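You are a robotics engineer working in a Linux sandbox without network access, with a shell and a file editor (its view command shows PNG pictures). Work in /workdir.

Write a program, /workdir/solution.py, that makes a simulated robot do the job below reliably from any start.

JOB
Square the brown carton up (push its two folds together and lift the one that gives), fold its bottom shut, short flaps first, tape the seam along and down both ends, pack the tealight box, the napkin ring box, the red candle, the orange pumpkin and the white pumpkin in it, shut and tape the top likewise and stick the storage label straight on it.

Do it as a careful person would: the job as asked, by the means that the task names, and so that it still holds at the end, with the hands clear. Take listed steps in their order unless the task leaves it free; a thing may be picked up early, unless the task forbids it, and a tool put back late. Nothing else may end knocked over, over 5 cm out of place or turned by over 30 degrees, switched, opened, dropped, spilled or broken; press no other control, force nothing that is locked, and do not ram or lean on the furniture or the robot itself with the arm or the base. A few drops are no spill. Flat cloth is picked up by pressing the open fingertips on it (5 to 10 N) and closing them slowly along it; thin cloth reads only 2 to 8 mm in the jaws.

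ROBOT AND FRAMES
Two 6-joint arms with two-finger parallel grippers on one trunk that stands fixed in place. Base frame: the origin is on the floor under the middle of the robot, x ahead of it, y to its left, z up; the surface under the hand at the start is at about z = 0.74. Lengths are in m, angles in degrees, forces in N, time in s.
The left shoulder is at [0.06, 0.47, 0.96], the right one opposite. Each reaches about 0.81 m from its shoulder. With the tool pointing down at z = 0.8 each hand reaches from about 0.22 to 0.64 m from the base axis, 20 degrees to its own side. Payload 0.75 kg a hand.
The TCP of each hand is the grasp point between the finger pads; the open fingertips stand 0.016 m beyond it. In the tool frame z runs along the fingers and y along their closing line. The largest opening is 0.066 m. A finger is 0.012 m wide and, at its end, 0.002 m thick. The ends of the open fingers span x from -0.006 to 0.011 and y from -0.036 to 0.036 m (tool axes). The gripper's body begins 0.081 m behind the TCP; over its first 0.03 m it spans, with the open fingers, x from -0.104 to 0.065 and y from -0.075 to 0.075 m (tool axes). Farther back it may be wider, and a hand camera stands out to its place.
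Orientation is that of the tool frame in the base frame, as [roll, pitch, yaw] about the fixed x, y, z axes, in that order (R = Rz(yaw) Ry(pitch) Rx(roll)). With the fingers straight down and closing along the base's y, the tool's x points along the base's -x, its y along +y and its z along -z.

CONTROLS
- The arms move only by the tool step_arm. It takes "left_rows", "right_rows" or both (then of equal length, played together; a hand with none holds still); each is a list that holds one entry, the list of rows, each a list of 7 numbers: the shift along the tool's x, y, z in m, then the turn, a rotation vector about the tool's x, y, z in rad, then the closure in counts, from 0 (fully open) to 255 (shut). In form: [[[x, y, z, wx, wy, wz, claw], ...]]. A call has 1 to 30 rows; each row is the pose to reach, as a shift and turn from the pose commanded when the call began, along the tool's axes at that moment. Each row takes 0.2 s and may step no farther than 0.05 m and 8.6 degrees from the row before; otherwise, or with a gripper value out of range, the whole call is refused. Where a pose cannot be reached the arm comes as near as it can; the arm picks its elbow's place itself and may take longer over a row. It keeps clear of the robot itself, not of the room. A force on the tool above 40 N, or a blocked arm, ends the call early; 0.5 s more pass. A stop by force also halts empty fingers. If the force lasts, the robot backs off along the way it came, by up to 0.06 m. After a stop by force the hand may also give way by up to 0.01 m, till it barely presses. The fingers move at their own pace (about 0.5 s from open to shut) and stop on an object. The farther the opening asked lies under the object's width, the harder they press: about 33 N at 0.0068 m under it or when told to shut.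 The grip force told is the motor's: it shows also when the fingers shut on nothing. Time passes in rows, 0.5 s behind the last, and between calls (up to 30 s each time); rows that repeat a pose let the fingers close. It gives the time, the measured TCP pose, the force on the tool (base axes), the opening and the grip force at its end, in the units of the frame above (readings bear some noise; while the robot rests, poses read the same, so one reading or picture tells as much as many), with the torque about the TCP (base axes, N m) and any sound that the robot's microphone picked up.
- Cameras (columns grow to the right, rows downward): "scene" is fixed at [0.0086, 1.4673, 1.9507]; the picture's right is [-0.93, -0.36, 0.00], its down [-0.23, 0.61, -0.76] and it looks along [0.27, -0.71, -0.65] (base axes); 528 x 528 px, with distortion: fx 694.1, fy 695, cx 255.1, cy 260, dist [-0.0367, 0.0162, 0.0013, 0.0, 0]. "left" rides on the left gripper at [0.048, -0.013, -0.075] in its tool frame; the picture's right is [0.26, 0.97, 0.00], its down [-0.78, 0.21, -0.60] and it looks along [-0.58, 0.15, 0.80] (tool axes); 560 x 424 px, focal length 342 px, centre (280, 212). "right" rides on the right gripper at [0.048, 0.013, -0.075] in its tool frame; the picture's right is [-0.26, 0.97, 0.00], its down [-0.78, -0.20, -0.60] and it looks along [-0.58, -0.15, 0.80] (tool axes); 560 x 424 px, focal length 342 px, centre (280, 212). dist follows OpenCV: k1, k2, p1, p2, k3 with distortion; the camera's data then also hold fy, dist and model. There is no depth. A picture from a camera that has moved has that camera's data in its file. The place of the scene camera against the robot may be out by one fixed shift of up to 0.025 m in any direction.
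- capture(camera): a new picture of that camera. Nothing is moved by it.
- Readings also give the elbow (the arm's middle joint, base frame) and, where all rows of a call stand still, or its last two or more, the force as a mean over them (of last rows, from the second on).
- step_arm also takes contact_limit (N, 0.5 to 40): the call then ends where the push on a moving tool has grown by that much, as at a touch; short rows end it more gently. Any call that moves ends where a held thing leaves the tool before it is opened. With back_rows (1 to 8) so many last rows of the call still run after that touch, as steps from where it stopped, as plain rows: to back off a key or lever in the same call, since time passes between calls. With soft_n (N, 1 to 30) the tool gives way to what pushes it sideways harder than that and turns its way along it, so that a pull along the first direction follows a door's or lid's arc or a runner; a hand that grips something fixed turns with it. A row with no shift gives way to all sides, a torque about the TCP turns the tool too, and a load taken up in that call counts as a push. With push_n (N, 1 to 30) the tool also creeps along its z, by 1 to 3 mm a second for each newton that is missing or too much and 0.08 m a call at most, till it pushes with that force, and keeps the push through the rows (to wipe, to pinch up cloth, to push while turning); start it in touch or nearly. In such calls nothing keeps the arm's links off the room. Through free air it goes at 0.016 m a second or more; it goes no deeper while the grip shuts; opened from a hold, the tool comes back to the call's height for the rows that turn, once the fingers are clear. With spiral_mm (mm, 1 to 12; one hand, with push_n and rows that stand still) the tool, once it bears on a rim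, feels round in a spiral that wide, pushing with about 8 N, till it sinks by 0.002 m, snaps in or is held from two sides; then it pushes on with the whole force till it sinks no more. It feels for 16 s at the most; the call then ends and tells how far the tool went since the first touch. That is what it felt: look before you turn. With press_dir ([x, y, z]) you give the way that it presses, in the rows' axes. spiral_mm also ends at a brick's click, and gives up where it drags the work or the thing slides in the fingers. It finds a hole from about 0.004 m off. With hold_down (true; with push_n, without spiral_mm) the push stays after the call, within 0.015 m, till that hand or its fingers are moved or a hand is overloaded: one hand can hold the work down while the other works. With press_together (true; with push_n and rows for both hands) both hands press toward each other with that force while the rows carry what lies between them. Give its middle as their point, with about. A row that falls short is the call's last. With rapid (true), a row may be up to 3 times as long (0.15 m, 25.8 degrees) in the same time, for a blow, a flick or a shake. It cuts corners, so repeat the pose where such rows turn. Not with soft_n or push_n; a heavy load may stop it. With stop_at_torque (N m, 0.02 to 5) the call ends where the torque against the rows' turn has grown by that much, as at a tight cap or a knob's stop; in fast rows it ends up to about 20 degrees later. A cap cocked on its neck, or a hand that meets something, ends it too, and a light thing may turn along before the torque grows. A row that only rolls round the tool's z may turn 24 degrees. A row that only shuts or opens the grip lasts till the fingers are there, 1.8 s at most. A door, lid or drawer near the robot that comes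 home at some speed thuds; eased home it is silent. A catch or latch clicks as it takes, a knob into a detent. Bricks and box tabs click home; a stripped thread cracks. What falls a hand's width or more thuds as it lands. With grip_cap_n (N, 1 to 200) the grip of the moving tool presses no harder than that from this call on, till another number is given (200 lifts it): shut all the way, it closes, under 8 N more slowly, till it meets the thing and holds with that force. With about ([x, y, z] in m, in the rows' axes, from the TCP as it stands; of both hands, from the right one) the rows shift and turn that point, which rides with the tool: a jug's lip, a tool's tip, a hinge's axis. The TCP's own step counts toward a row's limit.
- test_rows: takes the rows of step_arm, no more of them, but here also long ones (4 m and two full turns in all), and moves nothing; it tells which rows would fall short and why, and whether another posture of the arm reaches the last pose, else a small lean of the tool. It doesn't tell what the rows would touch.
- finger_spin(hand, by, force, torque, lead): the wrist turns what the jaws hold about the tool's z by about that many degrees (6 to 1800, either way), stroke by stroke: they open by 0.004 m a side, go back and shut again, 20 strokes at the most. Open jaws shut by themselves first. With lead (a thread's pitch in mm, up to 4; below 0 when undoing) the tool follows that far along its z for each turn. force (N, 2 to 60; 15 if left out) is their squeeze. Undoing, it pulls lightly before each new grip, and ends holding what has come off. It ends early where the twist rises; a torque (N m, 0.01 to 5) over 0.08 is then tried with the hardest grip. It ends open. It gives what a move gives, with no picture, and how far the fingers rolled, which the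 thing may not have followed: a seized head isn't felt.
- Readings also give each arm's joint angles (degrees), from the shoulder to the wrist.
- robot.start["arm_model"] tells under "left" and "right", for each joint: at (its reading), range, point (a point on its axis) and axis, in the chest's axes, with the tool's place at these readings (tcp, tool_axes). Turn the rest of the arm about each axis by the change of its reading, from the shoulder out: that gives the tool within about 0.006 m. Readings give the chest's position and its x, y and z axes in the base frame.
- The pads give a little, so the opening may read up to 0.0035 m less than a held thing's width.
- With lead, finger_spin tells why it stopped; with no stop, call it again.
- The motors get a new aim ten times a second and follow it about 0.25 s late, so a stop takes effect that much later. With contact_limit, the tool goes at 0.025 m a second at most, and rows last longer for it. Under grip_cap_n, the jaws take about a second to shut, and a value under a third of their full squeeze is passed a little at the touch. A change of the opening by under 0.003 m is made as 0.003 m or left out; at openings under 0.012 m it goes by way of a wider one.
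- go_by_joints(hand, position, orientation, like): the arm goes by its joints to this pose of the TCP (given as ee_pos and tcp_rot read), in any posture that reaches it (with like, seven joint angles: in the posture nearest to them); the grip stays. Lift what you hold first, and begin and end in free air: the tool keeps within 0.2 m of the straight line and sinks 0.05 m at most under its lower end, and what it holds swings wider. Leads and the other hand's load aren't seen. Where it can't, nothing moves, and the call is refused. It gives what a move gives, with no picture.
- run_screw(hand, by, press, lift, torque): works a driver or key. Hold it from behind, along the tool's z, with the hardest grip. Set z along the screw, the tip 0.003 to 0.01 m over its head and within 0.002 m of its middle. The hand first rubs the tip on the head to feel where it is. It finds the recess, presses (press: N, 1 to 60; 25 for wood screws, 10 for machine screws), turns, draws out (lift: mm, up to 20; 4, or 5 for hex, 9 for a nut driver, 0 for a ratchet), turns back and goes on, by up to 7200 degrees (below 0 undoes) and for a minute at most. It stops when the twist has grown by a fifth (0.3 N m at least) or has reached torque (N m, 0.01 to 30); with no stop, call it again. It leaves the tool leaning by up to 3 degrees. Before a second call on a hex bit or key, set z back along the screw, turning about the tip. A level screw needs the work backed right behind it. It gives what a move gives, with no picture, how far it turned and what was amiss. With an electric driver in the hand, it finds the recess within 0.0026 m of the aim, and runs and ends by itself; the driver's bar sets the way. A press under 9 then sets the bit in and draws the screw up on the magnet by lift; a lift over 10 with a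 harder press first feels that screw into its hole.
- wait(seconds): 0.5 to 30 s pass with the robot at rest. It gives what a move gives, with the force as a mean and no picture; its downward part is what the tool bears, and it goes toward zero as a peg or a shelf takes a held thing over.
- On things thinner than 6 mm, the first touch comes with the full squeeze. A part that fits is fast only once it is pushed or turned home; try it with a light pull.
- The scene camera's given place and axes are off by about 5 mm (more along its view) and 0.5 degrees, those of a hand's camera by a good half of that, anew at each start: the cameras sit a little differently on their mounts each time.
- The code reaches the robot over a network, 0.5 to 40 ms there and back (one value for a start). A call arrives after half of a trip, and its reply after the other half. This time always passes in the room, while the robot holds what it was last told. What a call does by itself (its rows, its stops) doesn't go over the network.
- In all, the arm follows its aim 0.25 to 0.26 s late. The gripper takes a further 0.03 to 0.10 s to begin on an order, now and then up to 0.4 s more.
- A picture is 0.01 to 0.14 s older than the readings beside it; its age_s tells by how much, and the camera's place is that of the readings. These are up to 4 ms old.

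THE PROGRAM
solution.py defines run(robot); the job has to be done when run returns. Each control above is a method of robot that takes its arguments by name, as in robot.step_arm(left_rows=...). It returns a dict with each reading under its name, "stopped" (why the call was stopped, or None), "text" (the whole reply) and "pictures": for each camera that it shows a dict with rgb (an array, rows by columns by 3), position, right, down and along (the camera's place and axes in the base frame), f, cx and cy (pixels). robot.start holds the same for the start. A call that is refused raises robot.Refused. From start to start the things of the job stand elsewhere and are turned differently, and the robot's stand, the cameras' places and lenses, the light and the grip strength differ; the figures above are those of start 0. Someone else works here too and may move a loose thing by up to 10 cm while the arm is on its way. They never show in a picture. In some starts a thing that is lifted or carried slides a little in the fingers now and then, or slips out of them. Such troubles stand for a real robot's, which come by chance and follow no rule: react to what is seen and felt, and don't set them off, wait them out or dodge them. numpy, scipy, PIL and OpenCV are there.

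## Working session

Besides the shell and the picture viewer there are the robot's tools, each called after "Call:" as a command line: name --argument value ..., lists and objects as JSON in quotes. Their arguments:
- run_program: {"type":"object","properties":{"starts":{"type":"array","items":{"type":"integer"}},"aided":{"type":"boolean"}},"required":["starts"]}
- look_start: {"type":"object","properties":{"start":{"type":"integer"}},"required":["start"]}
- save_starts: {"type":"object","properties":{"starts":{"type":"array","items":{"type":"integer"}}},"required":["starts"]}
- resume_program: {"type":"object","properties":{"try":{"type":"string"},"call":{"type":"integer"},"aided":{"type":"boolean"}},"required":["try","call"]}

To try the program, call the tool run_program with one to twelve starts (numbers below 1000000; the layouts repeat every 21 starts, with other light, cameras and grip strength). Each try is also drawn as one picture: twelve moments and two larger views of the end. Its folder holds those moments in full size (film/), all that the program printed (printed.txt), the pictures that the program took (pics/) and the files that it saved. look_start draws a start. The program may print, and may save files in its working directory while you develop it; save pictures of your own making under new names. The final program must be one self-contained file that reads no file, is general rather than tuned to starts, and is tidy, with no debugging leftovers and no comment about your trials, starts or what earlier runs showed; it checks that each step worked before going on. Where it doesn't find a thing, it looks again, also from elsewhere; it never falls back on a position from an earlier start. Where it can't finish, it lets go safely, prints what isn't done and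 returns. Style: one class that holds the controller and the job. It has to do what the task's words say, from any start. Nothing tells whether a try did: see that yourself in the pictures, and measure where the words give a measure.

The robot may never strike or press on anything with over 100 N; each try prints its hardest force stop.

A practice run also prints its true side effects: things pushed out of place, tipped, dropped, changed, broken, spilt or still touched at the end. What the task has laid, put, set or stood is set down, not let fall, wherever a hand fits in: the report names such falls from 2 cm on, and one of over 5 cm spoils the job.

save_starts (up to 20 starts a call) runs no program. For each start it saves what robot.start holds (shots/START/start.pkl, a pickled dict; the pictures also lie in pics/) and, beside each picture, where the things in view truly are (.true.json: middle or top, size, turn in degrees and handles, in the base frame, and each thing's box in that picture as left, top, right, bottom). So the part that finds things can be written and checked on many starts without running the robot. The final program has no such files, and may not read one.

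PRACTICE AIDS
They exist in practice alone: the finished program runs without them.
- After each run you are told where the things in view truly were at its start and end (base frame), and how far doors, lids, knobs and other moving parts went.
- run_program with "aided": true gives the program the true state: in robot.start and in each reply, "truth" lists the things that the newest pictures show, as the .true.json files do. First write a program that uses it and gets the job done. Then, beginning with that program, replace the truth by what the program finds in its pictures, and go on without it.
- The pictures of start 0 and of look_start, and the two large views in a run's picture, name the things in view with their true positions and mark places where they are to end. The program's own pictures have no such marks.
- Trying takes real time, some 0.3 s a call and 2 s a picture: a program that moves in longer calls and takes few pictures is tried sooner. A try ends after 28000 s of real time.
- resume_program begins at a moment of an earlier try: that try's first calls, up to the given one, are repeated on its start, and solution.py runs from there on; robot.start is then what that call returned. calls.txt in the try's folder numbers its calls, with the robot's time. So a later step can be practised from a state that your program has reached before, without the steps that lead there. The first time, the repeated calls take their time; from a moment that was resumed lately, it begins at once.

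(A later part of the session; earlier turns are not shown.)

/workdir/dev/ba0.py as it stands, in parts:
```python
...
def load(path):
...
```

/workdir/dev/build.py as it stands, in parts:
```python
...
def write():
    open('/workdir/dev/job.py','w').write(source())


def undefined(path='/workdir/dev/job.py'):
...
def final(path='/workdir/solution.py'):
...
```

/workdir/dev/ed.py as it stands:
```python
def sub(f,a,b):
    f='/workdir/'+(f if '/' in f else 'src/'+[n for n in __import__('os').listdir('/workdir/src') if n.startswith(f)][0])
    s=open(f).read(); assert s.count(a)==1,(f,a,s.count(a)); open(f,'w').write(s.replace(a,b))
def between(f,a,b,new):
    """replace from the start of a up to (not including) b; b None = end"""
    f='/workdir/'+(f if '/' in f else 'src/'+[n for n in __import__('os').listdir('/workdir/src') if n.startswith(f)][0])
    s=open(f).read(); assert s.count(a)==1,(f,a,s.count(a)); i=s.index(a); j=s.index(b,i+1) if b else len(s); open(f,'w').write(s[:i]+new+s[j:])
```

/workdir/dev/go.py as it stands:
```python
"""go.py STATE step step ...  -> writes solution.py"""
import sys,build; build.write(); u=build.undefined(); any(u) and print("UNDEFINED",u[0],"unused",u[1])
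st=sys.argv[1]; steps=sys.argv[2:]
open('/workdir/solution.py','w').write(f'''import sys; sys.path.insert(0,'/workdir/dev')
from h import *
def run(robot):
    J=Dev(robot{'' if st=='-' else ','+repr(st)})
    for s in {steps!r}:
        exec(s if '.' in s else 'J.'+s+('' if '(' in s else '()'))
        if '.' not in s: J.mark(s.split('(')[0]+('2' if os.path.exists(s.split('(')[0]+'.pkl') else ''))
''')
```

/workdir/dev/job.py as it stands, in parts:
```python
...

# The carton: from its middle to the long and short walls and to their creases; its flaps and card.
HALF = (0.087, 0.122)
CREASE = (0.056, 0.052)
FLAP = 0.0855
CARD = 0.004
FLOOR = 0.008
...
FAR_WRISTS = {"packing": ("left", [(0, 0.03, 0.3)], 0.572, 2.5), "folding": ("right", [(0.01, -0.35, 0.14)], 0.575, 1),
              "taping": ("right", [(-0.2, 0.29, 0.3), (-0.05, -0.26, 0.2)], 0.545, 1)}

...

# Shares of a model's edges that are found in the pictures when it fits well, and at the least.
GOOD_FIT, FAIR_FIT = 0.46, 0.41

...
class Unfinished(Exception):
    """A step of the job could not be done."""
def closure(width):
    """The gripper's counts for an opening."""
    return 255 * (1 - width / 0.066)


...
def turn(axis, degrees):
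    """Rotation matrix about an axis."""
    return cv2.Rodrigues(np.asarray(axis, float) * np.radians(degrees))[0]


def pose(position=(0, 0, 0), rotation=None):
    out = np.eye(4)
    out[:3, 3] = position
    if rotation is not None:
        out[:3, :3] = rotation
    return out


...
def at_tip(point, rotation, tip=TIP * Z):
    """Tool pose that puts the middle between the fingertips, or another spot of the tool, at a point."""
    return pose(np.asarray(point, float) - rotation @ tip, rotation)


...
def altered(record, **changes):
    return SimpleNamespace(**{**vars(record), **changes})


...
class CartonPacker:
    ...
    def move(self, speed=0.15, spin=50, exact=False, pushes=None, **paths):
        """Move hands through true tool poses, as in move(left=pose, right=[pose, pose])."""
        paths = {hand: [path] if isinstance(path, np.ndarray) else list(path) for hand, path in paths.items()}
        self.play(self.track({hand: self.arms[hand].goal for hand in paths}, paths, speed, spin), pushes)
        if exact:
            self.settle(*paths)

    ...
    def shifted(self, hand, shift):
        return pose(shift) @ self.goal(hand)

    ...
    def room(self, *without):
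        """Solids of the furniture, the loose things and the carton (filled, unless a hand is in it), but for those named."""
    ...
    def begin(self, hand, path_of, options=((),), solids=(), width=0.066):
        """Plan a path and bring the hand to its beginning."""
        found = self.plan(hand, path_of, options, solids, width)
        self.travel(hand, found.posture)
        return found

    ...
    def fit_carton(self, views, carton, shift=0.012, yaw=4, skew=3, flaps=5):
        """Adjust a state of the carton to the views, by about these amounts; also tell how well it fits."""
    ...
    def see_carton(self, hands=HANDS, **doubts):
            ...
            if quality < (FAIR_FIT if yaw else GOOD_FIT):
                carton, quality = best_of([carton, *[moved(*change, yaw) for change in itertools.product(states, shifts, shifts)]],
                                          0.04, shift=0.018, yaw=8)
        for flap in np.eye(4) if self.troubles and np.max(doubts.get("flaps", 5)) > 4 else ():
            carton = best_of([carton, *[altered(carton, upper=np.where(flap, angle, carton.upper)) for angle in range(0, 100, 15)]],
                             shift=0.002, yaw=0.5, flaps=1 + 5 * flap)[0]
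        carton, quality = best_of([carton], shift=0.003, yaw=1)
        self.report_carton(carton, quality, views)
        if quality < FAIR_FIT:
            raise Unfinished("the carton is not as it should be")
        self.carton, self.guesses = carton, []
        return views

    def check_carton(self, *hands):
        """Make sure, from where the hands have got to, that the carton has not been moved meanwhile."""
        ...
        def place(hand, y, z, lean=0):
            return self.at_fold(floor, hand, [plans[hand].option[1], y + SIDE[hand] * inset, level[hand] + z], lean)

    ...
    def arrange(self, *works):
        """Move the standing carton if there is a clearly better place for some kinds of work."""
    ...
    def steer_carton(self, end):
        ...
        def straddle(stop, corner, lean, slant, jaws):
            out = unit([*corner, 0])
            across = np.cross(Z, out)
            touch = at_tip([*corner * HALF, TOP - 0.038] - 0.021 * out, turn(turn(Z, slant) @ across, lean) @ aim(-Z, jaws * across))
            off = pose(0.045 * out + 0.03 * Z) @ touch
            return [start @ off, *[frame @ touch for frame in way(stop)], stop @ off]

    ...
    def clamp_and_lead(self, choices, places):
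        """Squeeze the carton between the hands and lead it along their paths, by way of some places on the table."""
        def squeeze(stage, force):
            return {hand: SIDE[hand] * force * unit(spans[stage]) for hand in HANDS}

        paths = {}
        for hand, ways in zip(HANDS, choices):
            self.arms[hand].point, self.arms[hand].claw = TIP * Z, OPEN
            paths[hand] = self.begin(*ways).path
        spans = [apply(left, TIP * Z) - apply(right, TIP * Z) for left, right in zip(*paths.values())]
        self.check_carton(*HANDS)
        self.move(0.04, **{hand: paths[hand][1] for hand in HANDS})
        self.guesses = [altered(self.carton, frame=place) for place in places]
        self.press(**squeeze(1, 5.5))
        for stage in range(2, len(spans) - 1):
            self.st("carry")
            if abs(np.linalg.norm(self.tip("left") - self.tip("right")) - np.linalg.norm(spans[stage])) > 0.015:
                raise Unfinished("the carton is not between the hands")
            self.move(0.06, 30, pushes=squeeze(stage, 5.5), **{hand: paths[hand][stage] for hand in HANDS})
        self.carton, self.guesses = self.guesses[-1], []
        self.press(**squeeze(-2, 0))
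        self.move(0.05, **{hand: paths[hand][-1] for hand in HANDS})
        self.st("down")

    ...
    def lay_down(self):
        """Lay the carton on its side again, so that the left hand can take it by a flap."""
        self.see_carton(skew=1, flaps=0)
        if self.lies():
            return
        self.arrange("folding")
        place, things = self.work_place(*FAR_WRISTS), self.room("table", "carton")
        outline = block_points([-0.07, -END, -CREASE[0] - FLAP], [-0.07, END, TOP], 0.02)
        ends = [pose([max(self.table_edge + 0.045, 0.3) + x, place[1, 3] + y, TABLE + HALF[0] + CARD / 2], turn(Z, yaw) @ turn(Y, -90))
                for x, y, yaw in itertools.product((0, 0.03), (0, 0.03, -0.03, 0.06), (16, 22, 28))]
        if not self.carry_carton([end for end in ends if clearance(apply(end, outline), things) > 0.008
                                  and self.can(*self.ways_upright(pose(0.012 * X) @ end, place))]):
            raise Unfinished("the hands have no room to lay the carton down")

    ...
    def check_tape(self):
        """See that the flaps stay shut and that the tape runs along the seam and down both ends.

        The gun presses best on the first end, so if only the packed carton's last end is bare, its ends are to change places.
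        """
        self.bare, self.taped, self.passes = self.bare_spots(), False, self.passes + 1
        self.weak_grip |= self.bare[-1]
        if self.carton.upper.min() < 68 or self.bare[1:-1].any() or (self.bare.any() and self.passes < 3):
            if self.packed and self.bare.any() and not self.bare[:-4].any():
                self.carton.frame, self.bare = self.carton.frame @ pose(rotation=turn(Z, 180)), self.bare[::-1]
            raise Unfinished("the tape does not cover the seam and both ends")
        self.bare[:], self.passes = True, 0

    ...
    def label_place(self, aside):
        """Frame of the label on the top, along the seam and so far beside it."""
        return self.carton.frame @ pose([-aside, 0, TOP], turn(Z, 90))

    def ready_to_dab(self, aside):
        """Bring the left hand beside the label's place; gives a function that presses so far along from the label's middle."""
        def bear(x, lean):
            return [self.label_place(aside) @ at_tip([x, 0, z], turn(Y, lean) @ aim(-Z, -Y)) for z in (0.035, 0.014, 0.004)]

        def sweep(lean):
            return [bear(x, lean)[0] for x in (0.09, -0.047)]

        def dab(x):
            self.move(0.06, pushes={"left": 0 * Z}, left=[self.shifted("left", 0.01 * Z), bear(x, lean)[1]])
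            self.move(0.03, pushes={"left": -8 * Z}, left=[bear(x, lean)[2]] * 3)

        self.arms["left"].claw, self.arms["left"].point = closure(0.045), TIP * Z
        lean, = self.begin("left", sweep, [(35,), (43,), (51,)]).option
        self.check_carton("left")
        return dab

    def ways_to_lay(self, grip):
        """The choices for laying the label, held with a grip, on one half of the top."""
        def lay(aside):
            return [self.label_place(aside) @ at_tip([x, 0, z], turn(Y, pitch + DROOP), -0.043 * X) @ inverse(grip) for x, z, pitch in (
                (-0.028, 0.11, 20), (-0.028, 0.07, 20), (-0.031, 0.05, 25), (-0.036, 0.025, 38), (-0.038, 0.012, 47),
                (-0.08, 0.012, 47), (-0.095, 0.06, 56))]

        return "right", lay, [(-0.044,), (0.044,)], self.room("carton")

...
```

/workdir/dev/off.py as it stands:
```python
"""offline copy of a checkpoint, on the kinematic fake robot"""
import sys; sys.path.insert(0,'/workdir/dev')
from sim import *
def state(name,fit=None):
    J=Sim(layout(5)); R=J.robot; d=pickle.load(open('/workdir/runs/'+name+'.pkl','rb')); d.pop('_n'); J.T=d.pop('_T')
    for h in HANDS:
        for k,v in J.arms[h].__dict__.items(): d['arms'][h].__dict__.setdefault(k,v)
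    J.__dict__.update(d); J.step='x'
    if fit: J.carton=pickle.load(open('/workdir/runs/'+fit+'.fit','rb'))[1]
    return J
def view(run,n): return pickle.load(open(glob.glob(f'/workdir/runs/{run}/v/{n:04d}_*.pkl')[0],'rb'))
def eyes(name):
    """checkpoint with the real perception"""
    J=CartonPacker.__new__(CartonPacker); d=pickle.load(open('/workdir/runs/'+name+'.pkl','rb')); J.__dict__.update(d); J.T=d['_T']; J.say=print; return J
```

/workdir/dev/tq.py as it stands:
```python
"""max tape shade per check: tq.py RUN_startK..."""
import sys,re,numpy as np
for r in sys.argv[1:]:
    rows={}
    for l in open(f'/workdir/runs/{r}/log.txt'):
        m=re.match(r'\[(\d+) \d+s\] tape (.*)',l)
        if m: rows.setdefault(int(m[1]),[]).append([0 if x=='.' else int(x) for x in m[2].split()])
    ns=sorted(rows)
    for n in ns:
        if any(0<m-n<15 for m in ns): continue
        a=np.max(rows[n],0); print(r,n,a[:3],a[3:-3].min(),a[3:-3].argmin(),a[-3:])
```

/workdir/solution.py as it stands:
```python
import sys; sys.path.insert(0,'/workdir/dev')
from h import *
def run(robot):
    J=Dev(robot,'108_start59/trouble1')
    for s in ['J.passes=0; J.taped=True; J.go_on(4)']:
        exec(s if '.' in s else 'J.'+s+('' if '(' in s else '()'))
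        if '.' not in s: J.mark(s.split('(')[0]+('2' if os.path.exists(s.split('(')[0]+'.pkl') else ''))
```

```bash
cd /workdir/dev; cat > x_q.py <<'EOF'
from off import *
import time
for run in sys.argv[1:]:
    J=eyes(run+'/'+('seal2' if os.path.exists(f'../runs/{run}/seal2.pkl') else 'seal')); J.say=lambda *a:0
    out=[]
    for f in sorted(glob.glob(f'../runs/{run}/v/*.fit'))[-6:]:
        _,c,ns=pickle.load(open(f,'rb'))
        if c.upper.min()<68: continue
        V=[view(run,n) for n in ns]
        q=J.fit_carton(V,c,.003,1,.5,0)[1]
        if q>.455: continue
        wrong=[]
        for dx,dy in itertools.product((-.09,-.045,0,.045,.09),repeat=2):
            s,k=J.fit_carton(V,altered(c,frame=pose([dx,dy,0])@c.frame),.018,8,.5,0)
            if gap(s.frame,c.frame)[0]>.012: wrong.append(k)
        out.append('%d:%.2f/%.2f'%(len(V),q,max(wrong)))
    print(run,*out,flush=True)
EOF
(python3 x_q.py 107_start41 107_start50 108_start54  > /tmp/a.txt 2>&1 &) ; python3 x_q.py 108_start57 108_start58 108_start59 109_start59; sleep 10; cat /tmp/a.txt
```

```text
108_start57 4:0.44/0.33 4:0.44/0.35
108_start58 2:0.45/0.34 4:0.44/0.33
108_start59
109_start59 4:0.42/0.36 4:0.41/0.32 4:0.44/0.34
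107_start41 4:0.44/0.34
107_start50 4:0.45/0.37 4:0.42/0.38 4:0.44/0.31
108_start54 4:0.45/0.36
```

```bash
cd /workdir/dev; cat > _e.py <<'EOF'
from ed import *
sub('40','''        if quality < FAIR_FIT:
            raise Unfinished("the carton is not as it should be")''','''        if quality < (FAIR_FIT if carton.upper.min() < FLAP_SHUT else FAIR_SHUT_FIT):
            raise Unfinished("the carton is not as it should be")''')
sub('00','''# Shares of a model's edges that are found in the pictures when it fits well, and at the least.
GOOD_FIT, FAIR_FIT = 0.46, 0.41''','''# Shares of a model's edges that are found in the pictures when it fits well, at the least, and at the least for the shut carton.
GOOD_FIT, FAIR_FIT, FAIR_SHUT_FIT = 0.46, 0.41, 0.385''')
sub('00','''FLAP = 0.0855
''','''FLAP, FLAP_SHUT = 0.0855, 68
''')
sub('00','''to their creases; its flaps and card.''','''to their creases; its flaps' length and least angle when shut; its card.''')
sub('50','self.carton.upper.min() < 68','self.carton.upper.min() < FLAP_SHUT')
sub('00','''(-0.05, -0.26, 0.2)], 0.545, 1)}''','''(-0.05, -0.26, 0.2)], 0.545, 1), "labelling": ("left", [(0.044, 0.12, 0.29)], 0.595, 2.5)}''')
between('70','    def ready_to_dab(','    def ways_to_lay(','''    def over_label(self, aside, lean, x, z):
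        return self.label_place(aside) @ at_tip([x, 0, z], turn(Y, lean) @ aim(-Z, -Y))

    def ways_to_dab(self, aside):
        """The choices for pressing all along the label's place."""
        def sweep(lean):
            return [self.over_label(aside, lean, x, 0.035) for x in (0.09, -0.047)]

        return "left", sweep, [(35,), (43,), (51,)], ()

    def ready_to_dab(self, aside):
        """Bring the left hand beside the label's place; gives a function that presses so far along from the label's middle."""
        def dab(x):
            self.move(0.06, pushes={"left": 0 * Z}, left=[self.shifted("left", 0.01 * Z), self.over_label(aside, lean, x, 0.014)])
            self.move(0.03, pushes={"left": -8 * Z}, left=[self.over_label(aside, lean, x, 0.004)] * 3)

        self.arms["left"].claw, self.arms["left"].point = closure(0.045), TIP * Z
        lean, = self.begin(*self.ways_to_dab(aside)).option
        self.check_carton("left")
        return dab

''')
sub('70','''[(-0.044,), (0.044,)], self.room("carton")''','''[(aside,) for aside in (-0.044, 0.044) if self.can(*self.ways_to_dab(aside))], self.room("carton")''')
sub('70','self.arrange("folding")','self.arrange("folding", "labelling")')
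EOF
python3 _e.py; python3 -c "import build; build.write(); print(build.undefined())"
(STEPS=work python3 sim.py 5 > /tmp/a.txt 2>&1 &); STEPS=work python3 sim.py 0 | tail -5; sleep 15; tail -5 /tmp/a.txt; python3 go.py 108_start59/trouble1 'J.passes=0; J.taped=True; J.go_on(4)'
```

```text
([], [])
0 ok t=918 calls=472 cpu=77 {'ft': '39,-5,37', 'arms_work': 3, 'lift': 2, 'up': ' 76:50 76:32', 'roll': ' 80,0,0:38 65,0,15:17', 'tuck': ' 56 57', 'lay': 2, 'twist': 0.43, 'pftl': '38,-3,38', 'lower': -1, 'fl': '39,-4,36'}
5 ok t=938 calls=484 cpu=84 {'ft': '38,-6,35', 'arms_work': 3, 'twist': 0.43, 'up': ' 76:50 76:50', 'roll': ' 80,0,0:38 65,0,15:17', 'tuck': ' 57 56', 'pftl': '38,-3,38', 'lower': -1, 'fl': '38,-4,36'}
```

Call:
resume_program --try "108_start59" --call 780 --aided true

```text
start 59: the program ran to its end; ended at 2092 s after 384 calls; force stops 0; side effects: none; picture: runs/111_start59/film.png
truly, at the start (base frame, m): brown carton middle [0.414, 0.062, 0.742], turned -96.0 degrees; tealight box middle [0.466, 0.255, 0.758], turned 103.0 degrees; brown carton inside top [0.365, 0.068, 0.828], turned -96.0 degrees; napkin ring box middle [0.37, 0.392, 0.76], turned -96.0 degrees; red candle middle [0.509, 0.5, 0.761], turned 37.0 degrees; orange pumpkin middle [0.675, 0.176, 0.762], turned -17.0 degrees; white pumpkin middle [0.611, 0.39, 0.762], turned -118.0 degrees; storage label middle [0.668, -0.324, 0.815], turned -88.0 degrees; brown carton back bottom flap middle [0.297, -0.096, 0.752], turned to 0.0 degrees (shut 90.0, open 0.0); brown carton back wall middle [0.395, -0.107, 0.752], turned to 178.0 degrees (shut 90.0, open 0.0); brown carton front bottom flap middle [0.316, 0.073, 0.742], turned to 0.0 degrees (shut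 90.0, open 0.0); brown carton left bottom flap middle [0.324, 0.108, 0.749], turned to 0.0 degrees (shut 90.0, open 0.0); brown carton left wall middle [0.418, 0.097, 0.749], turned to 2.0 degrees (shut 90.0, open 0.0); brown carton back top flap middle [0.493, -0.118, 0.752], turned to 0.0 degrees (shut 90.0, open 0.0); brown carton front top flap middle [0.512, 0.051, 0.742], turned to 0.0 degrees (shut 90.0, open 0.0); brown carton left top flap middle [0.512, 0.086, 0.749], turned to 0.0 degrees (shut 90.0, open 0.0)
truly, at the end (base frame, m): brown carton middle [0.342, -0.155, 0.797], turned 110.0 degrees; storage label middle [0.463, -0.106, 0.855], turned 20.0 degrees; red tape gun middle [0.417, -0.392, 0.769], turned -6.0 degrees; brown carton left top flap middle [0.448, -0.197, 0.849], turned to 89.9 degrees (shut 90.0, open 0.0); brown carton left wall middle [0.464, -0.237, 0.797], turned to 87.7 degrees (shut 90.0, open 0.0); brown carton front top flap middle [0.383, -0.14, 0.853], turned to 90.1 degrees (shut 90.0, open 0.0); brown carton back top flap middle [0.462, -0.104, 0.853], turned to 90.2 degrees (shut 90.0, open 0.0); brown carton right top flap middle [0.397, -0.047, 0.849], turned to 89.9 degrees (shut 90.0, open 0.0)
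truly, parts that move: brown carton back bottom flap turns from 90 (shut) to 0 (open) degrees: 0 at the start, 0 to 89.9 on the way, 89.9 at the end; brown carton back wall turns from 90 (shut) to 0 (open) degrees: 178 at the start, 92.2 to 178 on the way, 92.3 at the end; brown carton front bottom flap turns from 90 (shut) to 0 (open) degrees: 0 at the start, 0 to 90 on the way, 90 at the end; brown carton left bottom flap turns from 90 (shut) to 0 (open) degrees: 0 at the start, 0 to 0 on the way, 0 at the end; brown carton left wall turns from 90 (shut) to 0 (open) degrees: 2 at the start, 2 to 87.8 on the way, 87.7 at the end; brown carton back top flap turns from 90 (shut) to 0 (open) degrees: 0 at the start, 0 to 90.2 on the way, 90.2 at the end; brown carton front top flap turns from 90 (shut) to 0 (open) degrees: 0 at the start, 0 to 90.3 on the way, 90.1 at the end; brown carton left top flap turns from 90 (shut) to 0 (open) degrees: 0 at the start, 0 to 90 on the way, 89.9 at the end
resumed 780 1334.5 1334.5
The carton is packed, taped and labelled.
```

```bash
cd /workdir/runs/111_start59; grep -aE "TROUBLE|MARK|carry|down|straddle|work place|carton q|gain" log.txt | sed -E 's/[a-z]+=[0-9.]+ //g' | cut -c1-170; cd ../../dev; python3 tq.py 111_start59 | cut -c1-150
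```

```text
[786 1341s] carton q0.48 err [-1.  3. -1.] y0.3 skew 1.9 [87. 90. 87. 90.]
[798 1355s] TROUBLE 2 seal the tape does not cover the seam and both ends @ seal:2580 check_tape:2165
[800 1356s] MARK trouble2
[811 1379s] carton q0.47 err [-2.  2. -0.] y0.6 skew 2.0 [87. 90. 87. 90.]
[811 1379s] work place 0.425 -0.125 23.0 0.0162 t
[811 1379s] gain taping 0.2265
[811 1379s] plan left straddle [array([-1., -1.]), 25, 0, -1] 27
[812 1383s] plan right straddle [array([1., 1.]), 25, -45, 1] 50
[820 1392s] carry C(500 -83 797 y-65 t90) |l e-2,-2,1 F1.4,3.8,-3 w66.0 |r e1,2,0 F0.5,-4.6,-0 w66.0
[821 1394s] carry C(482 -40 798 y-52 t90) |l e2,0,0 F0.9,3.5,-7 w66.0 |r e-2,3,0 F3.4,-2.6,-1 w66.0
[822 1395s] carry C(458 -1 797 y-38 t90) |l e3,0,0 F-3.1,7.2,16 w66.0 |r e-1,3,1 F4.0,-2.9,-6 w66.0
[823 1396s] carry C(428 32 797 y-23 t90) |l e2,-1,0 F1.0,-2.3,-11 w66.0 |r e-1,1,0 F2.1,-5.4,4 w66.0
[824 1398s] carry C(400 62 797 y-9 t90) |l e3,0,-1 F0.4,-3.1,-8 w66.0 |r e-2,0,1 F3.0,-4.8,1 w66.0
[827 1402s] down C(368 88 797 y5 t90) |l e0,2,-1 F0.2,-0.4,5 w65.8 |r e1,0,0 F-0.5,-0.5,4 w66.0
[839 1419s] carton q0.46 err [-2.  3. -2.] y0.3 skew 2.0 [87. 90. 87. 90.]
[839 1419s] plan left straddle [array([-1.,  1.]), 25, 0, -1] 50
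[841 1440s] plan right straddle [array([ 1., -1.]), 25, -45, -1] 22
[849 1448s] carry C(368 87 797 y4 t90) |l e-7,-9,-1 F3.9,2.1,-1 w66.0 |r e4,2,1 F-2.8,-2.3,-4 w66.0
[849 1448s] TROUBLE 3 seal the carton is not between the hands @ seal:2577 tape_seam:2062 arrange:1561 steer_carton:1594 clamp_and_lead:1646
[851 1449s] MARK trouble3
[870 1480s] carton q0.43 err [-3.  2. -2.] y0.2 skew 1.8 [87. 90. 87. 90.]
[870 1480s] work place 0.425 -0.125 23.0 0.0162 t
[870 1480s] gain taping 0.39
[870 1480s] plan left straddle [array([-1.,  1.]), 25, 0, -1] 50
[871 1513s] plan right straddle [array([ 1., -1.]), 25, -45, -1] 22
[878 1522s] carry C(368 86 797 y3 t90) |l e-9,-7,-1 F3.2,2.9,-1 w66.0 |r e2,3,4 F-2.8,-1.4,-8 w66.0
[878 1522s] TROUBLE 4 seal the carton is not between the hands @ seal:2577 tape_seam:2062 arrange:1561 steer_carton:1594 clamp_and_lead:1646
[880 1523s] MARK trouble4
[899 1555s] carton q0.43 err [-4.  2. -2.] y0.0 skew 1.7 [87. 90. 87. 90.]
[899 1555s] work place 0.425 -0.125 23.0 0.0162 t
[899 1555s] gain taping 0.387
[899 1555s] plan left straddle [array([-1.,  1.]), 25, 0, -1] 50
[900 1588s] plan right straddle [array([ 1., -1.]), 25, -45, -1] 20
[905 1595s] carry C(366 86 797 y3 t90) |l e-9,-7,-1 F4.3,1.6,-4 w66.0 |r e3,4,2 F-3.4,-2.5,-5 w66.0
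[905 1595s] TROUBLE 5 seal the carton is not between the hands @ seal:2577 tape_seam:2062 arrange:1561 steer_carton:1594 clamp_and_lead:1646
[907 1596s] MARK trouble5
[926 1627s] carton q0.44 err [-3.  2. -2.] y0.6 skew 1.7 [87. 90. 87. 90.]
[926 1627s] work place 0.425 -0.125 23.0 0.0162 t
[926 1627s] gain taping 0.3864
[926 1627s] plan left straddle [array([-1.,  1.]), 25, 0, -1] 50
[927 1660s] plan right straddle [array([ 1., -1.]), 25, -45, -1] 19
[935 1670s] carry C(365 87 797 y2 t90) |l e-8,-6,-2 F4.1,2.1,-1 w66.0 |r e4,3,0 F-2.9,-1.8,-3 w66.0
[935 1670s] TROUBLE 6 seal the carton is not between the hands @ seal:2577 tape_seam:2062 arrange:1561 steer_carton:1594 clamp_and_lead:1646
[937 1672s] MARK trouble6
[956 1703s] carton q0.43 err [-4.  2. -2.] y0.6 skew 1.5 [87. 90. 87. 90.]
[956 1703s] work place 0.425 -0.125 23.0 0.0162 t
[956 1703s] gain taping 0.3852
[956 1703s] plan left straddle [array([-1.,  1.]), 25, 0, -1] 50
[957 1736s] plan right straddle [array([ 1., -1.]), 25, -45, -1] 17
[965 1745s] carry C(362 86 797 y2 t90) |l e-9,-4,-1 F3.0,3.2,-1 w66.0 |r e3,2,-2 F-2.5,-1.3,-4 w66.0
[966 1747s] carry C(343 64 797 y17 t90) |l e-11,-6,-1 F1.9,3.6,-3 w66.0 |r e-4,6,-2 F-2.3,-1.3,2 w66.0
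[967 1749s] carry C(332 41 797 y32 t90) |l e-7,-3,-1 F1.3,4.3,1 w66.0 |r e-7,11,-1 F-0.5,0.0,-4 w66.0
[968 1751s] carry C(323 8 797 y48 t90) |l e-4,-2,0 F0.5,4.3,-1 w66.0 |r e-6,11,0 F-0.1,-1.3,0 w66.0
[969 1752s] carry C(316 -25 798 y61 t90) |l e-1,1,0 F-1.8,6.3,8 w66.0 |r e-12,14,-2 F2.6,0.8,-13 w66.0
[969 1752s] TROUBLE 7 seal the carton is not between the hands @ seal:2577 tape_seam:2062 arrange:1561 steer_carton:1594 clamp_and_lead:1646
[971 1753s] MARK trouble7
[990 1783s] carton q0.41 err [-2.  2. -1.] y0.5 skew 1.9 [87. 90. 87. 90.]
[990 1783s] work place 0.425 -0.125 23.0 0.0162 t
[990 1783s] gain taping 0.2619
[990 1783s] plan left straddle [array([-1.,  1.]), 25, 0, -1] 50
[991 1815s] plan right straddle [array([ 1., -1.]), 25, -45, 1] 50
[996 1821s] carry C(315 -22 797 y61 t90) |l e1,-6,2 F0.8,2.7,-2 w66.0 |r e-1,3,0 F-0.4,-5.5,3 w66.0
[997 1823s] carry C(314 -50 798 y72 t90) |l e4,-1,1 F2.2,0.2,-5 w66.0 |r e-7,6,1 F2.3,-2.6,-11 w66.0
[998 1824s] carry C(320 -85 797 y84 t90) |l e6,0,1 F1.6,-0.4,-6 w66.0 |r e-7,5,1 F1.7,-3.7,-4 w66.0
[999 1825s] carry C(330 -120 797 y97 t90) |l e8,2,1 F-0.1,-0.1,-4 w66.0 |r e-5,4,0 F1.2,-4.3,-1 w66.0
[1002 1830s] down C(343 -156 797 y110 t90) |l e0,-1,1 F0.3,-0.6,-1 w65.8 |r e-1,0,0 F1.3,0.9,-2 w66.0
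[1008 1839s] carton q0.48 err [-1.  1. -1.] y0.3 skew 3.5 [86. 91. 86. 89.]
[1036 1895s] carton q0.47 err [-2.  3.  0.] y0.2 skew 2.5 [86. 91. 86. 89.]
[1038 1906s] plan left straddle [60, 40] 50
[1098 1991s] carton q0.49 err [-1.  3. -1.] y0.1 skew 2.3 [88. 90. 89. 90.]
[1105 1999s] MARK seal
[1111 2006s] carton q0.50 err [-1.  2. -2.] y0.1 skew 2.3 [88. 90. 89. 90.]
[1111 2006s] work place 0.38 -0.04 36.0 0.0016 fl
[1111 2006s] gain folding 0.0164
[1142 2060s] MARK lay_label
[1161 2086s] MARK smooth_label
[1164 2092s] MARK rest
111_start59 798 [41 38 37] 62 8 [6 6 9]
111_start59 1104 [48 44 44] 51 3 [65 64 63]
```

```bash
cd /workdir/dev; cat > _e.py <<'EOF'
from ed import *
sub('40','''            if abs(np.linalg.norm(self.tip("left") - self.tip("right")) - np.linalg.norm(spans[stage])) > 0.015:''','''            if not -0.015 < np.linalg.norm(self.tip("left") - self.tip("right")) - np.linalg.norm(spans[stage]) < 0.03:''')
sub('40','''            touch = at_tip([*corner * HALF, TOP - 0.038] - 0.021 * out, turn(turn(Z, slant) @ across, lean) @ aim(-Z, jaws * across))''','''            touch = at_tip([*corner * HALF, TOP - 0.038] - (0.016 if slant else 0.02) * out,
                           turn(turn(Z, slant) @ across, lean) @ aim(-Z, jaws * across))''')
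EOF
python3 _e.py; python3 go.py 108_start55/trouble2 'J.passes=0; J.taped=True; J.go_on(4)'; grep -aE "TROUBLE|MARK" ../runs/108_start55/log.txt | tail -22 | cut -c1-120
```

```text
[473 794s] MARK pack_red
[503 845s] MARK pack_orange
[529 896s] MARK pack_white
[557 949s] MARK fold_short_flaps2
[600 1023s] MARK fold_long_flaps2
[633 1077s] TROUBLE 1 seal2 a move fell short: stopped in row 22 (right hand): the held thing left the tool; the command
[635 1078s] MARK trouble1
[816 1395s] TROUBLE 2 seal2 the tape does not cover the seam and both ends @ seal:2533 check_tape:2122
[818 1396s] MARK trouble2
[963 1643s] TROUBLE 3 seal2 the tape does not cover the seam and both ends @ seal:2533 check_tape:2122
[965 1644s] MARK trouble3
[1108 1893s] TROUBLE 4 seal2 the tape does not cover the seam and both ends @ seal:2533 check_tape:2122
[1110 1894s] MARK trouble4
[1256 2144s] TROUBLE 5 seal2 the tape does not cover the seam and both ends @ seal:2533 check_tape:2122
[1258 2145s] MARK trouble5
[1400 2390s] TROUBLE 6 seal2 the tape does not cover the seam and both ends @ seal:2533 check_tape:2122
[1402 2392s] MARK trouble6
[1520 2576s] TROUBLE 7 seal2 a move fell short: stopped in row 1 (right hand): the held thing left the tool; the command
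[1522 2577s] MARK trouble7
[1553 2623s] TROUBLE 8 seal2 the tape does not cover the seam and both ends @ seal:2533 check_tape:2122
[1555 2624s] MARK trouble8
[1563 2637s] MARK let_go
```

Call:
resume_program --try "108_start55" --call 818 --aided true

```text
start 55: the program ran to its end; ended at 1892 s after 295 calls; force stops 0; side effects: none; picture: runs/112_start55/film.png
truly, at the start (base frame, m): brown carton middle [0.391, 0.14, 0.742], turned -94.0 degrees; tealight box middle [0.391, 0.502, 0.758], turned -53.0 degrees; brown carton inside top [0.342, 0.143, 0.828], turned -94.0 degrees; napkin ring box middle [0.628, 0.128, 0.76], turned 115.0 degrees; red candle middle [0.603, 0.229, 0.761], turned -4.0 degrees; orange pumpkin middle [0.509, 0.358, 0.762], turned 2.0 degrees; white pumpkin middle [0.293, 0.501, 0.762], turned -118.0 degrees; storage label middle [0.649, -0.373, 0.815], turned -125.0 degrees; brown carton back wall middle [0.379, -0.03, 0.752], turned to 178.0 degrees (shut 90.0, open 0.0); brown carton back bottom flap middle [0.281, -0.023, 0.752], turned to 0.0 degrees (shut 90.0, open 0.0); brown carton back top flap middle [0.478, -0.037, 0.752], turned to 0.0 degrees (shut 90.0, open 0.0); brown carton front bottom flap middle [0.293, 0.147, 0.742], turned to 0.0 degrees (shut 90.0, open 0.0); brown carton left wall middle [0.394, 0.175, 0.749], turned to 2.0 degrees (shut 90.0, open 0.0); brown carton left bottom flap middle [0.299, 0.181, 0.749], turned to 0.0 degrees (shut 90.0, open 0.0); brown carton front top flap middle [0.49, 0.133, 0.742], turned to 0.0 degrees (shut 90.0, open 0.0); brown carton left top flap middle [0.488, 0.168, 0.749], turned to 0.0 degrees (shut 90.0, open 0.0)
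truly, at the end (base frame, m): brown carton middle [0.301, -0.098, 0.797], turned 125.0 degrees; storage label middle [0.403, -0.023, 0.855], turned 35.0 degrees; red tape gun middle [0.399, -0.347, 0.769], turned 28.0 degrees; brown carton left top flap middle [0.416, -0.111, 0.849], turned to 90.0 degrees (shut 90.0, open 0.0); brown carton left wall middle [0.441, -0.146, 0.797], turned to 88.9 degrees (shut 90.0, open 0.0); brown carton front top flap middle [0.336, -0.073, 0.853], turned to 90.2 degrees (shut 90.0, open 0.0); label feeder middle [0.67, -0.388, 0.777], turned -125.0 degrees
truly, parts that move: brown carton back wall turns from 90 (shut) to 0 (open) degrees: 178 at the start, 45 to 178 on the way, 91.1 at the end; brown carton back bottom flap turns from 90 (shut) to 0 (open) degrees: 0 at the start, 0 to 90.3 on the way, 90 at the end; brown carton back top flap turns from 90 (shut) to 0 (open) degrees: 0 at the start, -2.5 to 90.3 on the way, 90.3 at the end; brown carton front bottom flap turns from 90 (shut) to 0 (open) degrees: 0 at the start, 0 to 90.3 on the way, 90 at the end; brown carton left wall turns from 90 (shut) to 0 (open) degrees: 2 at the start, 2 to 135 on the way, 88.9 at the end; brown carton left bottom flap turns from 90 (shut) to 0 (open) degrees: 0 at the start, 0 to 128.8 on the way, 89.7 at the end; brown carton front top flap turns from 90 (shut) to 0 (open) degrees: 0 at the start, -3 to 90.3 on the way, 90.2 at the end; brown carton left top flap turns from 90 (shut) to 0 (open) degrees: 0 at the start, 0 to 130.6 on the way, 90 at the end
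resumed 818 1395.8 1395.8
The carton is packed, taped and labelled.
```

```bash
cd /workdir/runs/112_start55; grep -aE "TROUBLE|MARK|carry|down|straddle|work place|carton q|gain" log.txt | sed -E 's/[a-z]+=[0-9.]+ //g; s/ F[-0-9.,]+ w[0-9.]+//g' | cut -c1-120; cd ../../dev; python3 tq.py 112_start55 | cut -c1-150
```

```text
[824 1403s] carton q0.51 err [-0.  2. -0.] y0.2 skew 1.5 [88. 90. 87. 90.]
[836 1416s] TROUBLE 3 seal the tape does not cover the seam and both ends @ seal:2581 check_tape:2166
[838 1418s] MARK trouble3
[849 1437s] carton q0.49 err [-0.  2. -1.] y0.2 skew 1.1 [88. 90. 87. 90.]
[849 1437s] work place 0.45 -0.015 39.0 0.0356 t
[849 1437s] gain taping 0.2844
[849 1437s] plan left straddle [array([-1., -1.]), 25, 45, 1] 50
[850 1440s] plan right straddle [array([1., 1.]), 25, 0, -1] 32
[858 1449s] carry C(514 41 797 y-51 t90) |l e-1,-5,2 |r e-1,5,-1
[859 1451s] carry C(504 22 797 y-63 t90) |l e-8,-11,1 |r e3,-1,-2
[860 1452s] carry C(495 5 797 y-78 t90) |l e-10,-9,1 |r e6,-3,-1
[861 1454s] carry C(480 -12 798 y-93 t90) |l e-9,-4,1 |r e4,0,0
[864 1459s] down C(460 -33 797 y-109 t90) |l e0,1,0 |r e-1,0,-2
[876 1476s] carton q0.42 err [-0.  4. -0.] y0.1 skew 0.8 [88. 90. 87. 90.]
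[876 1476s] plan left straddle [array([ 1., -1.]), 40, 45, 1] 39
[877 1493s] plan right straddle [array([-1.,  1.]), 25, 0, -1] 22
[882 1503s] carry C(460 -33 797 y-109 t90) |l e-2,-5,1 |r e-4,8,2
[883 1504s] carry C(449 -54 797 y-122 t90) |l e-7,-9,0 |r e-2,4,1
[884 1506s] carry C(438 -71 798 y-136 t90) |l e-7,-9,0 |r e1,2,1
[885 1507s] carry C(425 -84 798 y-148 t90) |l e-10,-7,-1 |r e7,-2,0
[886 1508s] carry C(405 -93 797 y-164 t90) |l e-8,-5,0 |r e6,-2,-1
[887 1510s] carry C(379 -95 797 y-179 t90) |l e-8,-5,0 |r e3,0,1
[890 1514s] down C(359 -91 797 y165 t90) |l e0,0,1 |r e-1,1,-1
[902 1530s] carton q0.42 err [-0.  3. -0.] y-0.2 skew 1.6 [88. 90. 87. 90.]
[902 1530s] plan left straddle [array([1., 1.]), 25, 0, 1] 35
[903 1546s] plan right straddle [array([-1., -1.]), 25, 0, 1] 50
[912 1559s] carry C(359 -91 797 y166 t90) |l e0,-4,1 |r e-2,1,-2
[913 1561s] carry C(363 -87 797 y153 t90) |l e-1,-1,0 |r e-4,3,-2
[914 1562s] carry C(370 -81 797 y142 t90) |l e-3,0,-1 |r e-3,5,-2
[917 1567s] down C(380 -73 797 y130 t90) |l e2,8,-4 |r e-1,0,-3
[929 1584s] carton q0.46 err [-0.  2.  0.] y0.1 skew 1.5 [86. 91. 86. 90.]
[959 1647s] carton q0.49 err [ 0.  2. -0.] y0.1 skew 1.2 [86. 91. 86. 90.]
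[961 1658s] plan left straddle [30, 30] 50
[1028 1761s] carton q0.52 err [-1.  3.  0.] y0.0 skew 1.8 [91. 90. 90. 90.]
[1035 1769s] MARK seal
[1041 1777s] carton q0.49 err [-1.  2.  1.] y0.0 skew 1.8 [91. 90. 90. 90.]
[1041 1777s] work place 0.37 -0.045 35.0 0.0014 fl
[1041 1777s] gain folding 0.074
[1041 1777s] plan left straddle [array([1., 1.]), 25, 0, 1] 50
[1042 1782s] plan right straddle [array([-1., -1.]), 25, 0, 1] 50
[1048 1788s] carry C(378 -70 797 y130 t90) |l e0,-1,0 |r e1,3,-1
[1049 1790s] carry C(339 -85 797 y128 t90) |l e-1,-2,1 |r e1,2,0
[1052 1794s] down C(300 -99 797 y125 t90) |l e1,0,0 |r e-1,1,-2
[1058 1802s] carton q0.50 err [-0.  1. -0.] y0.2 skew 1.2 [89. 89. 86. 91.]
[1091 1860s] MARK lay_label
[1110 1886s] MARK smooth_label
[1113 1892s] MARK rest
112_start55 836 [47 42 42] 64 9 [ 1  5 70]
112_start55 1034 [49 43 45] 51 3 [69 65 62]
```

View /workdir/runs/112_start55/film.png

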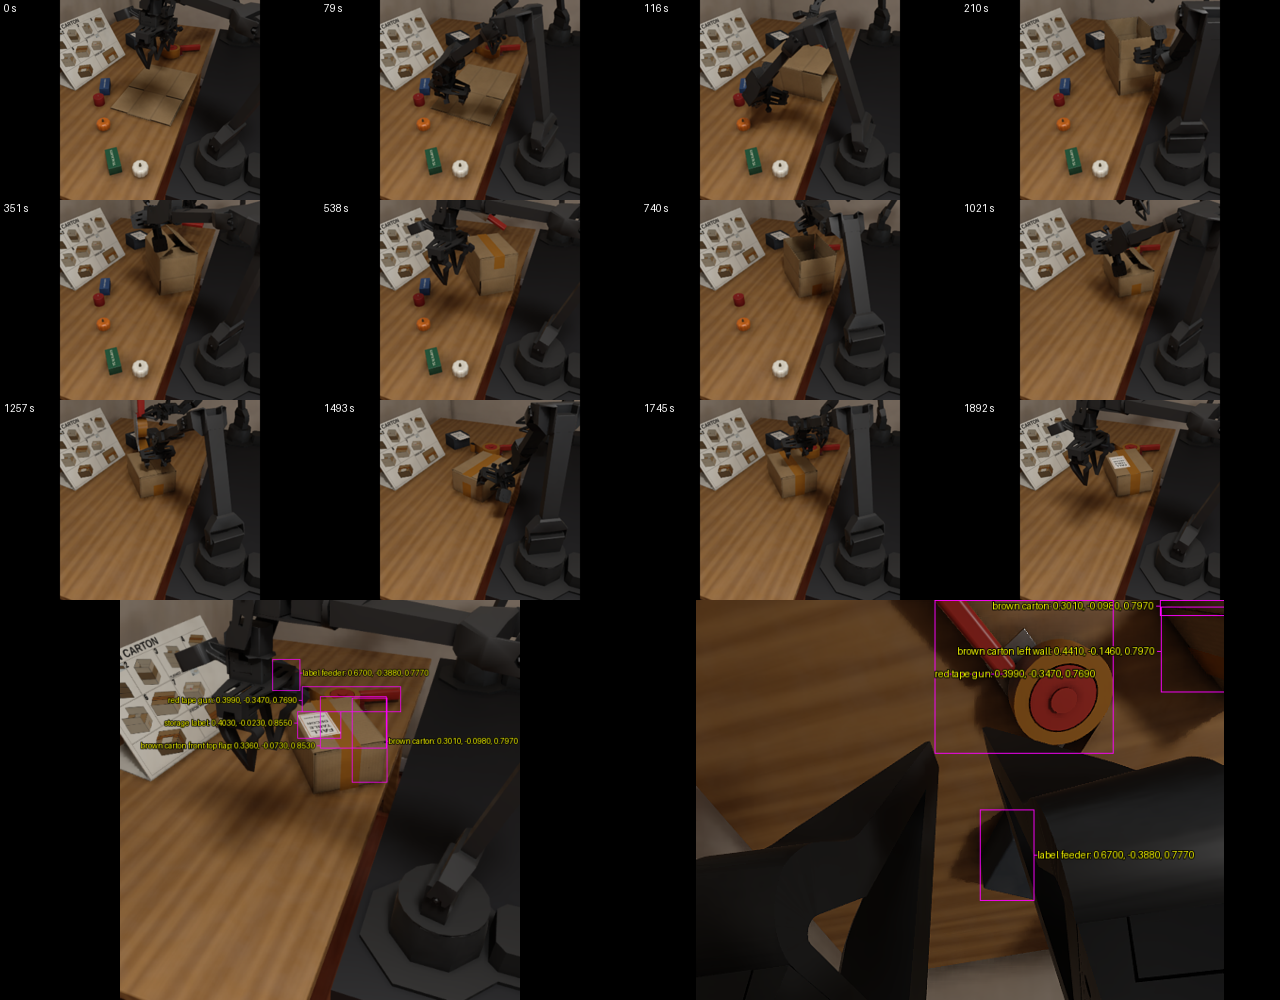

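```bash
cd /workdir/runs; grep -a "short \|long 89" 108_start59/log.txt | head -12 | cut -c1-200; grep -ac "bclbf" 108_start59/log.txt 111_start59/log.txt; grep -a "lbf" 108_start59/log.txt | tail -2 | cut -c1-200; sed -n 1,44p ../dev/h.py | cut -c1-220
```

```text
[153 242s] short -0 rw=85.7 C(315 -103 881 y-52 t90) |l e-2,-1,0 F-5.8,8.6,3 w66.0 |r e0,0,1 F-0.9,-0.5,-3 w66.0
[154 244s] short 20 lbf=17.9 rbf=14.4 rw=86.9 C(316 -106 881 y-52 t90) |l e-3,-2,0 F-11.5,17.1,6 w66.0 |r e3,-3,1 F2.0,-2.0,3 w65.8
[155 245s] short 40 lbf=39.8 rbf=35.2 rw=86.1 C(316 -105 881 y-52 t90) |l e-3,-2,-1 F-3.4,4.6,4 w66.0 |r e4,-2,1 F2.9,-2.2,4 w66.0
[156 246s] short 60 bbf=-1.8 fbf=-1.9 lbf=55.6 rbf=54.7 rw=86.1 C(315 -106 881 y-52 t90) |l e-3,-1,1 F1.1,-1.7,1 w66.0 |r e3,-2,3 F2.0,-1.3,5 w66.0
[157 247s] short 81 bbf=-3.6 fbf=-3.0 lbf=72.3 rbf=74.4 rw=86.9 C(315 -106 881 y-52 t90) |l e-1,-3,6 F-1.4,2.4,8 w66.0 |r e0,2,6 F-0.0,-0.7,11 w66.0
[158 248s] short 101 bbf=-1.5 fbf=-1.5 lbf=100.8 rbf=101.3 rw=87.8 C(316 -106 881 y-52 t90) |l e-2,-1,1 F1.0,-1.2,3 w66.0 |r e-3,5,0 F-0.4,1.8,11 w66.0
[159 249s] short 121 bbf=-1.5 fbf=-1.5 lbf=124.3 rbf=126.8 rw=87.8 C(316 -106 881 y-52 t90) |l e-2,0,1 F0.6,-0.3,4 w66.0 |r e3,-2,0 F-0.6,1.6,10 w66.0
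[185 296s] long 89 7.0 fbf=-1.5 lw=87.7 C(316 -105 882 y-52 t90) |l e-4,1,-5 F3.0,-5.2,1 w0.0 |r e1,0,0 F2.3,2.4,-5 w35.8
[199 315s] long 89 7.0 bbf=52.9 rw=87.7 C(317 -106 881 y-52 t90) |l e-3,0,-1 F25.1,-37.0,-11 w1.9 |r e4,-2,-4 F2.2,1.0,9 w0.0
[551 953s] short 0 rw=87.7 C(442 17 797 y-52 t90) |l e0,0,0 F-7.0,10.8,5 w63.6 |r e0,-1,-1 F-1.1,-1.0,-0 w65.8
[552 954s] short 20 ltf=19.3 rtf=14.7 rw=87.7 C(442 17 797 y-52 t90) |l e0,1,-1 F-3.0,4.2,2 w63.6 |r e3,-5,0 F2.2,-2.2,3 w65.8
[553 956s] short 40 ltf=41.5 rtf=39.4 rw=87.7 C(443 17 797 y-52 t90) |l e1,1,0 F2.9,-5.5,-3 w66.0 |r e1,-2,-2 F1.9,-2.6,1 w65.8
108_start59/log.txt:0
111_start59/log.txt:0
[208 341s]  bbf=51.5 fbf=53.2 lbf=88.9 rbf=88.9 rw=87.7 C(315 -106 881 y-52 t90)
[237 400s]  bbf=51.5 fbf=53.2 lbf=88.9 lw=87.7 rbf=88.9 C(315 -106 881 y-52 t90)
import sys, os, pickle, time
sys.path.insert(0,'/workdir/dev')
from job import *
np.set_printoptions(precision=4,suppress=True,linewidth=200)
DRY=[]
class Proxy:
    def __init__(s,r): s.r=r; s.n=0; s.start=r.start; s.Refused=r.Refused; s.T={}; s.fresh=set(); s.up(r.start)
    def up(s,x):
        s.fresh=set()
        for t in x.get('truth',[]) or []:
            n=t['name'].replace('brown carton ',''); s.T[n]=t; s.fresh.add(n)
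    def __getattr__(s,k):
        f=getattr(s.r,k)
        def g(**a):
            x=f(**a); s.n+=1; s.up(x)
            extra=[l for l in x['text'].split('\n') if not l.startswith(('time:','left_','right_','chest','taken','stops so far','stopped in','heard: rip')) and 'joints allow' not in l]
            if x.get('stopped') or extra: [print(f'[{s.n}] !! {k}',x.get('stopped'),extra,file=f,flush=True) for f in (open('log.txt','a'),)]
            return x
        return g
class Dev(CartonPacker):
    def __init__(self,robot,state=None):
        if state is None: super().__init__(Proxy(robot))
        else:
            d=pickle.load(open(state if state[0]=='/' else '/workdir/runs/'+state+'.pkl','rb')); n=d.pop('_n'); T=d.pop('_T')
            self.__dict__.update(d); self.robot=Proxy(robot); self.robot.n=n; self.robot.T={**T,**self.robot.T}; self.heard=''
            fresh=CartonPacker(robot) if 'left_joint angles' in robot.start else None
            for h in HANDS:
                for k,v in fresh.arms[h].__dict__.items(): self.arms[h].__dict__.setdefault(k,v)
            for k,v in fresh.__dict__.items(): self.__dict__.setdefault(k,v)
            if 'time' in robot.start: print('resumed',n,self.reply['time'],robot.start['time'])
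        os.makedirs('v',exist_ok=True)
    def say(self,*a): print(f'[{self.robot.n} {self.reply["time"]:.0f}s]',*[round(float(x),4) if isinstance(x,(float,np.floating)) else x for x in a],flush=True,file=open('log.txt','a'))
    def note(self,reply):
        super().note(reply)
        with open('log.pk','ab') as f: pickle.dump({h:(self.robot.n,reply['time'],a.sent,a.read,a.goal,a.push,np.array(reply[h+'_force']),np.array(reply[h+'_moment']),a.width) for h,a in self.arms.items()},f)
        return reply
    def mark(self,name):
        self.note(self.robot.wait(seconds=0.5))
        d={k:v for k,v in self.__dict__.items() if k!='robot'}; d['_n']=self.robot.n; d['_T']=self.robot.T
        pickle.dump(d,open(name+'.pkl','wb')); self.say('MARK',name)
    def look(self,hand,tag=''):
        v=super().look(hand); v.truth={k:self.robot.T[k] for k in self.robot.fresh}; v.tools={h:self.tool(h) for h in HANDS}; v.n=self.robot.n
        pickle.dump(v,open(f'v/{self.robot.n:04d}_{hand}{tag}.pkl','wb')); cv2.imwrite(f'v/{self.robot.n:04d}_{hand}{tag}.jpg',v.rgb[...,::-1])
        return v
```

```bash
cd /workdir/dev; python3 -c "import build; build.final()"; wc -l ../solution.py; python3 -m py_compile ../solution.py; grep -nE "say\(|\.st\(|report_|open\(|pickle|truth" ../solution.py | head; cp ../solution.py /workdir/dev/final_113.py; df -h /workdir | tail -1
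```

```text
2598 lines ([], [])
2598 ../solution.py
754:        def is_open(start, end):
773:                if not (in_range(way[-1], 0.01) and way[-1][2] > 0.25 and is_open(*way[-2:])):
777:                if is_open(way[-1], other[-1]):
793:                if is_open(route[k - 1], route[k + 1]):
799:                    if in_range(way[1], 0.01) and effort(way) < effort(route[k - 1:k + 2]) and is_open(*way[:2]) and is_open(*way[1:]):
/dev/vda        252G   16G   66G  20% /
```

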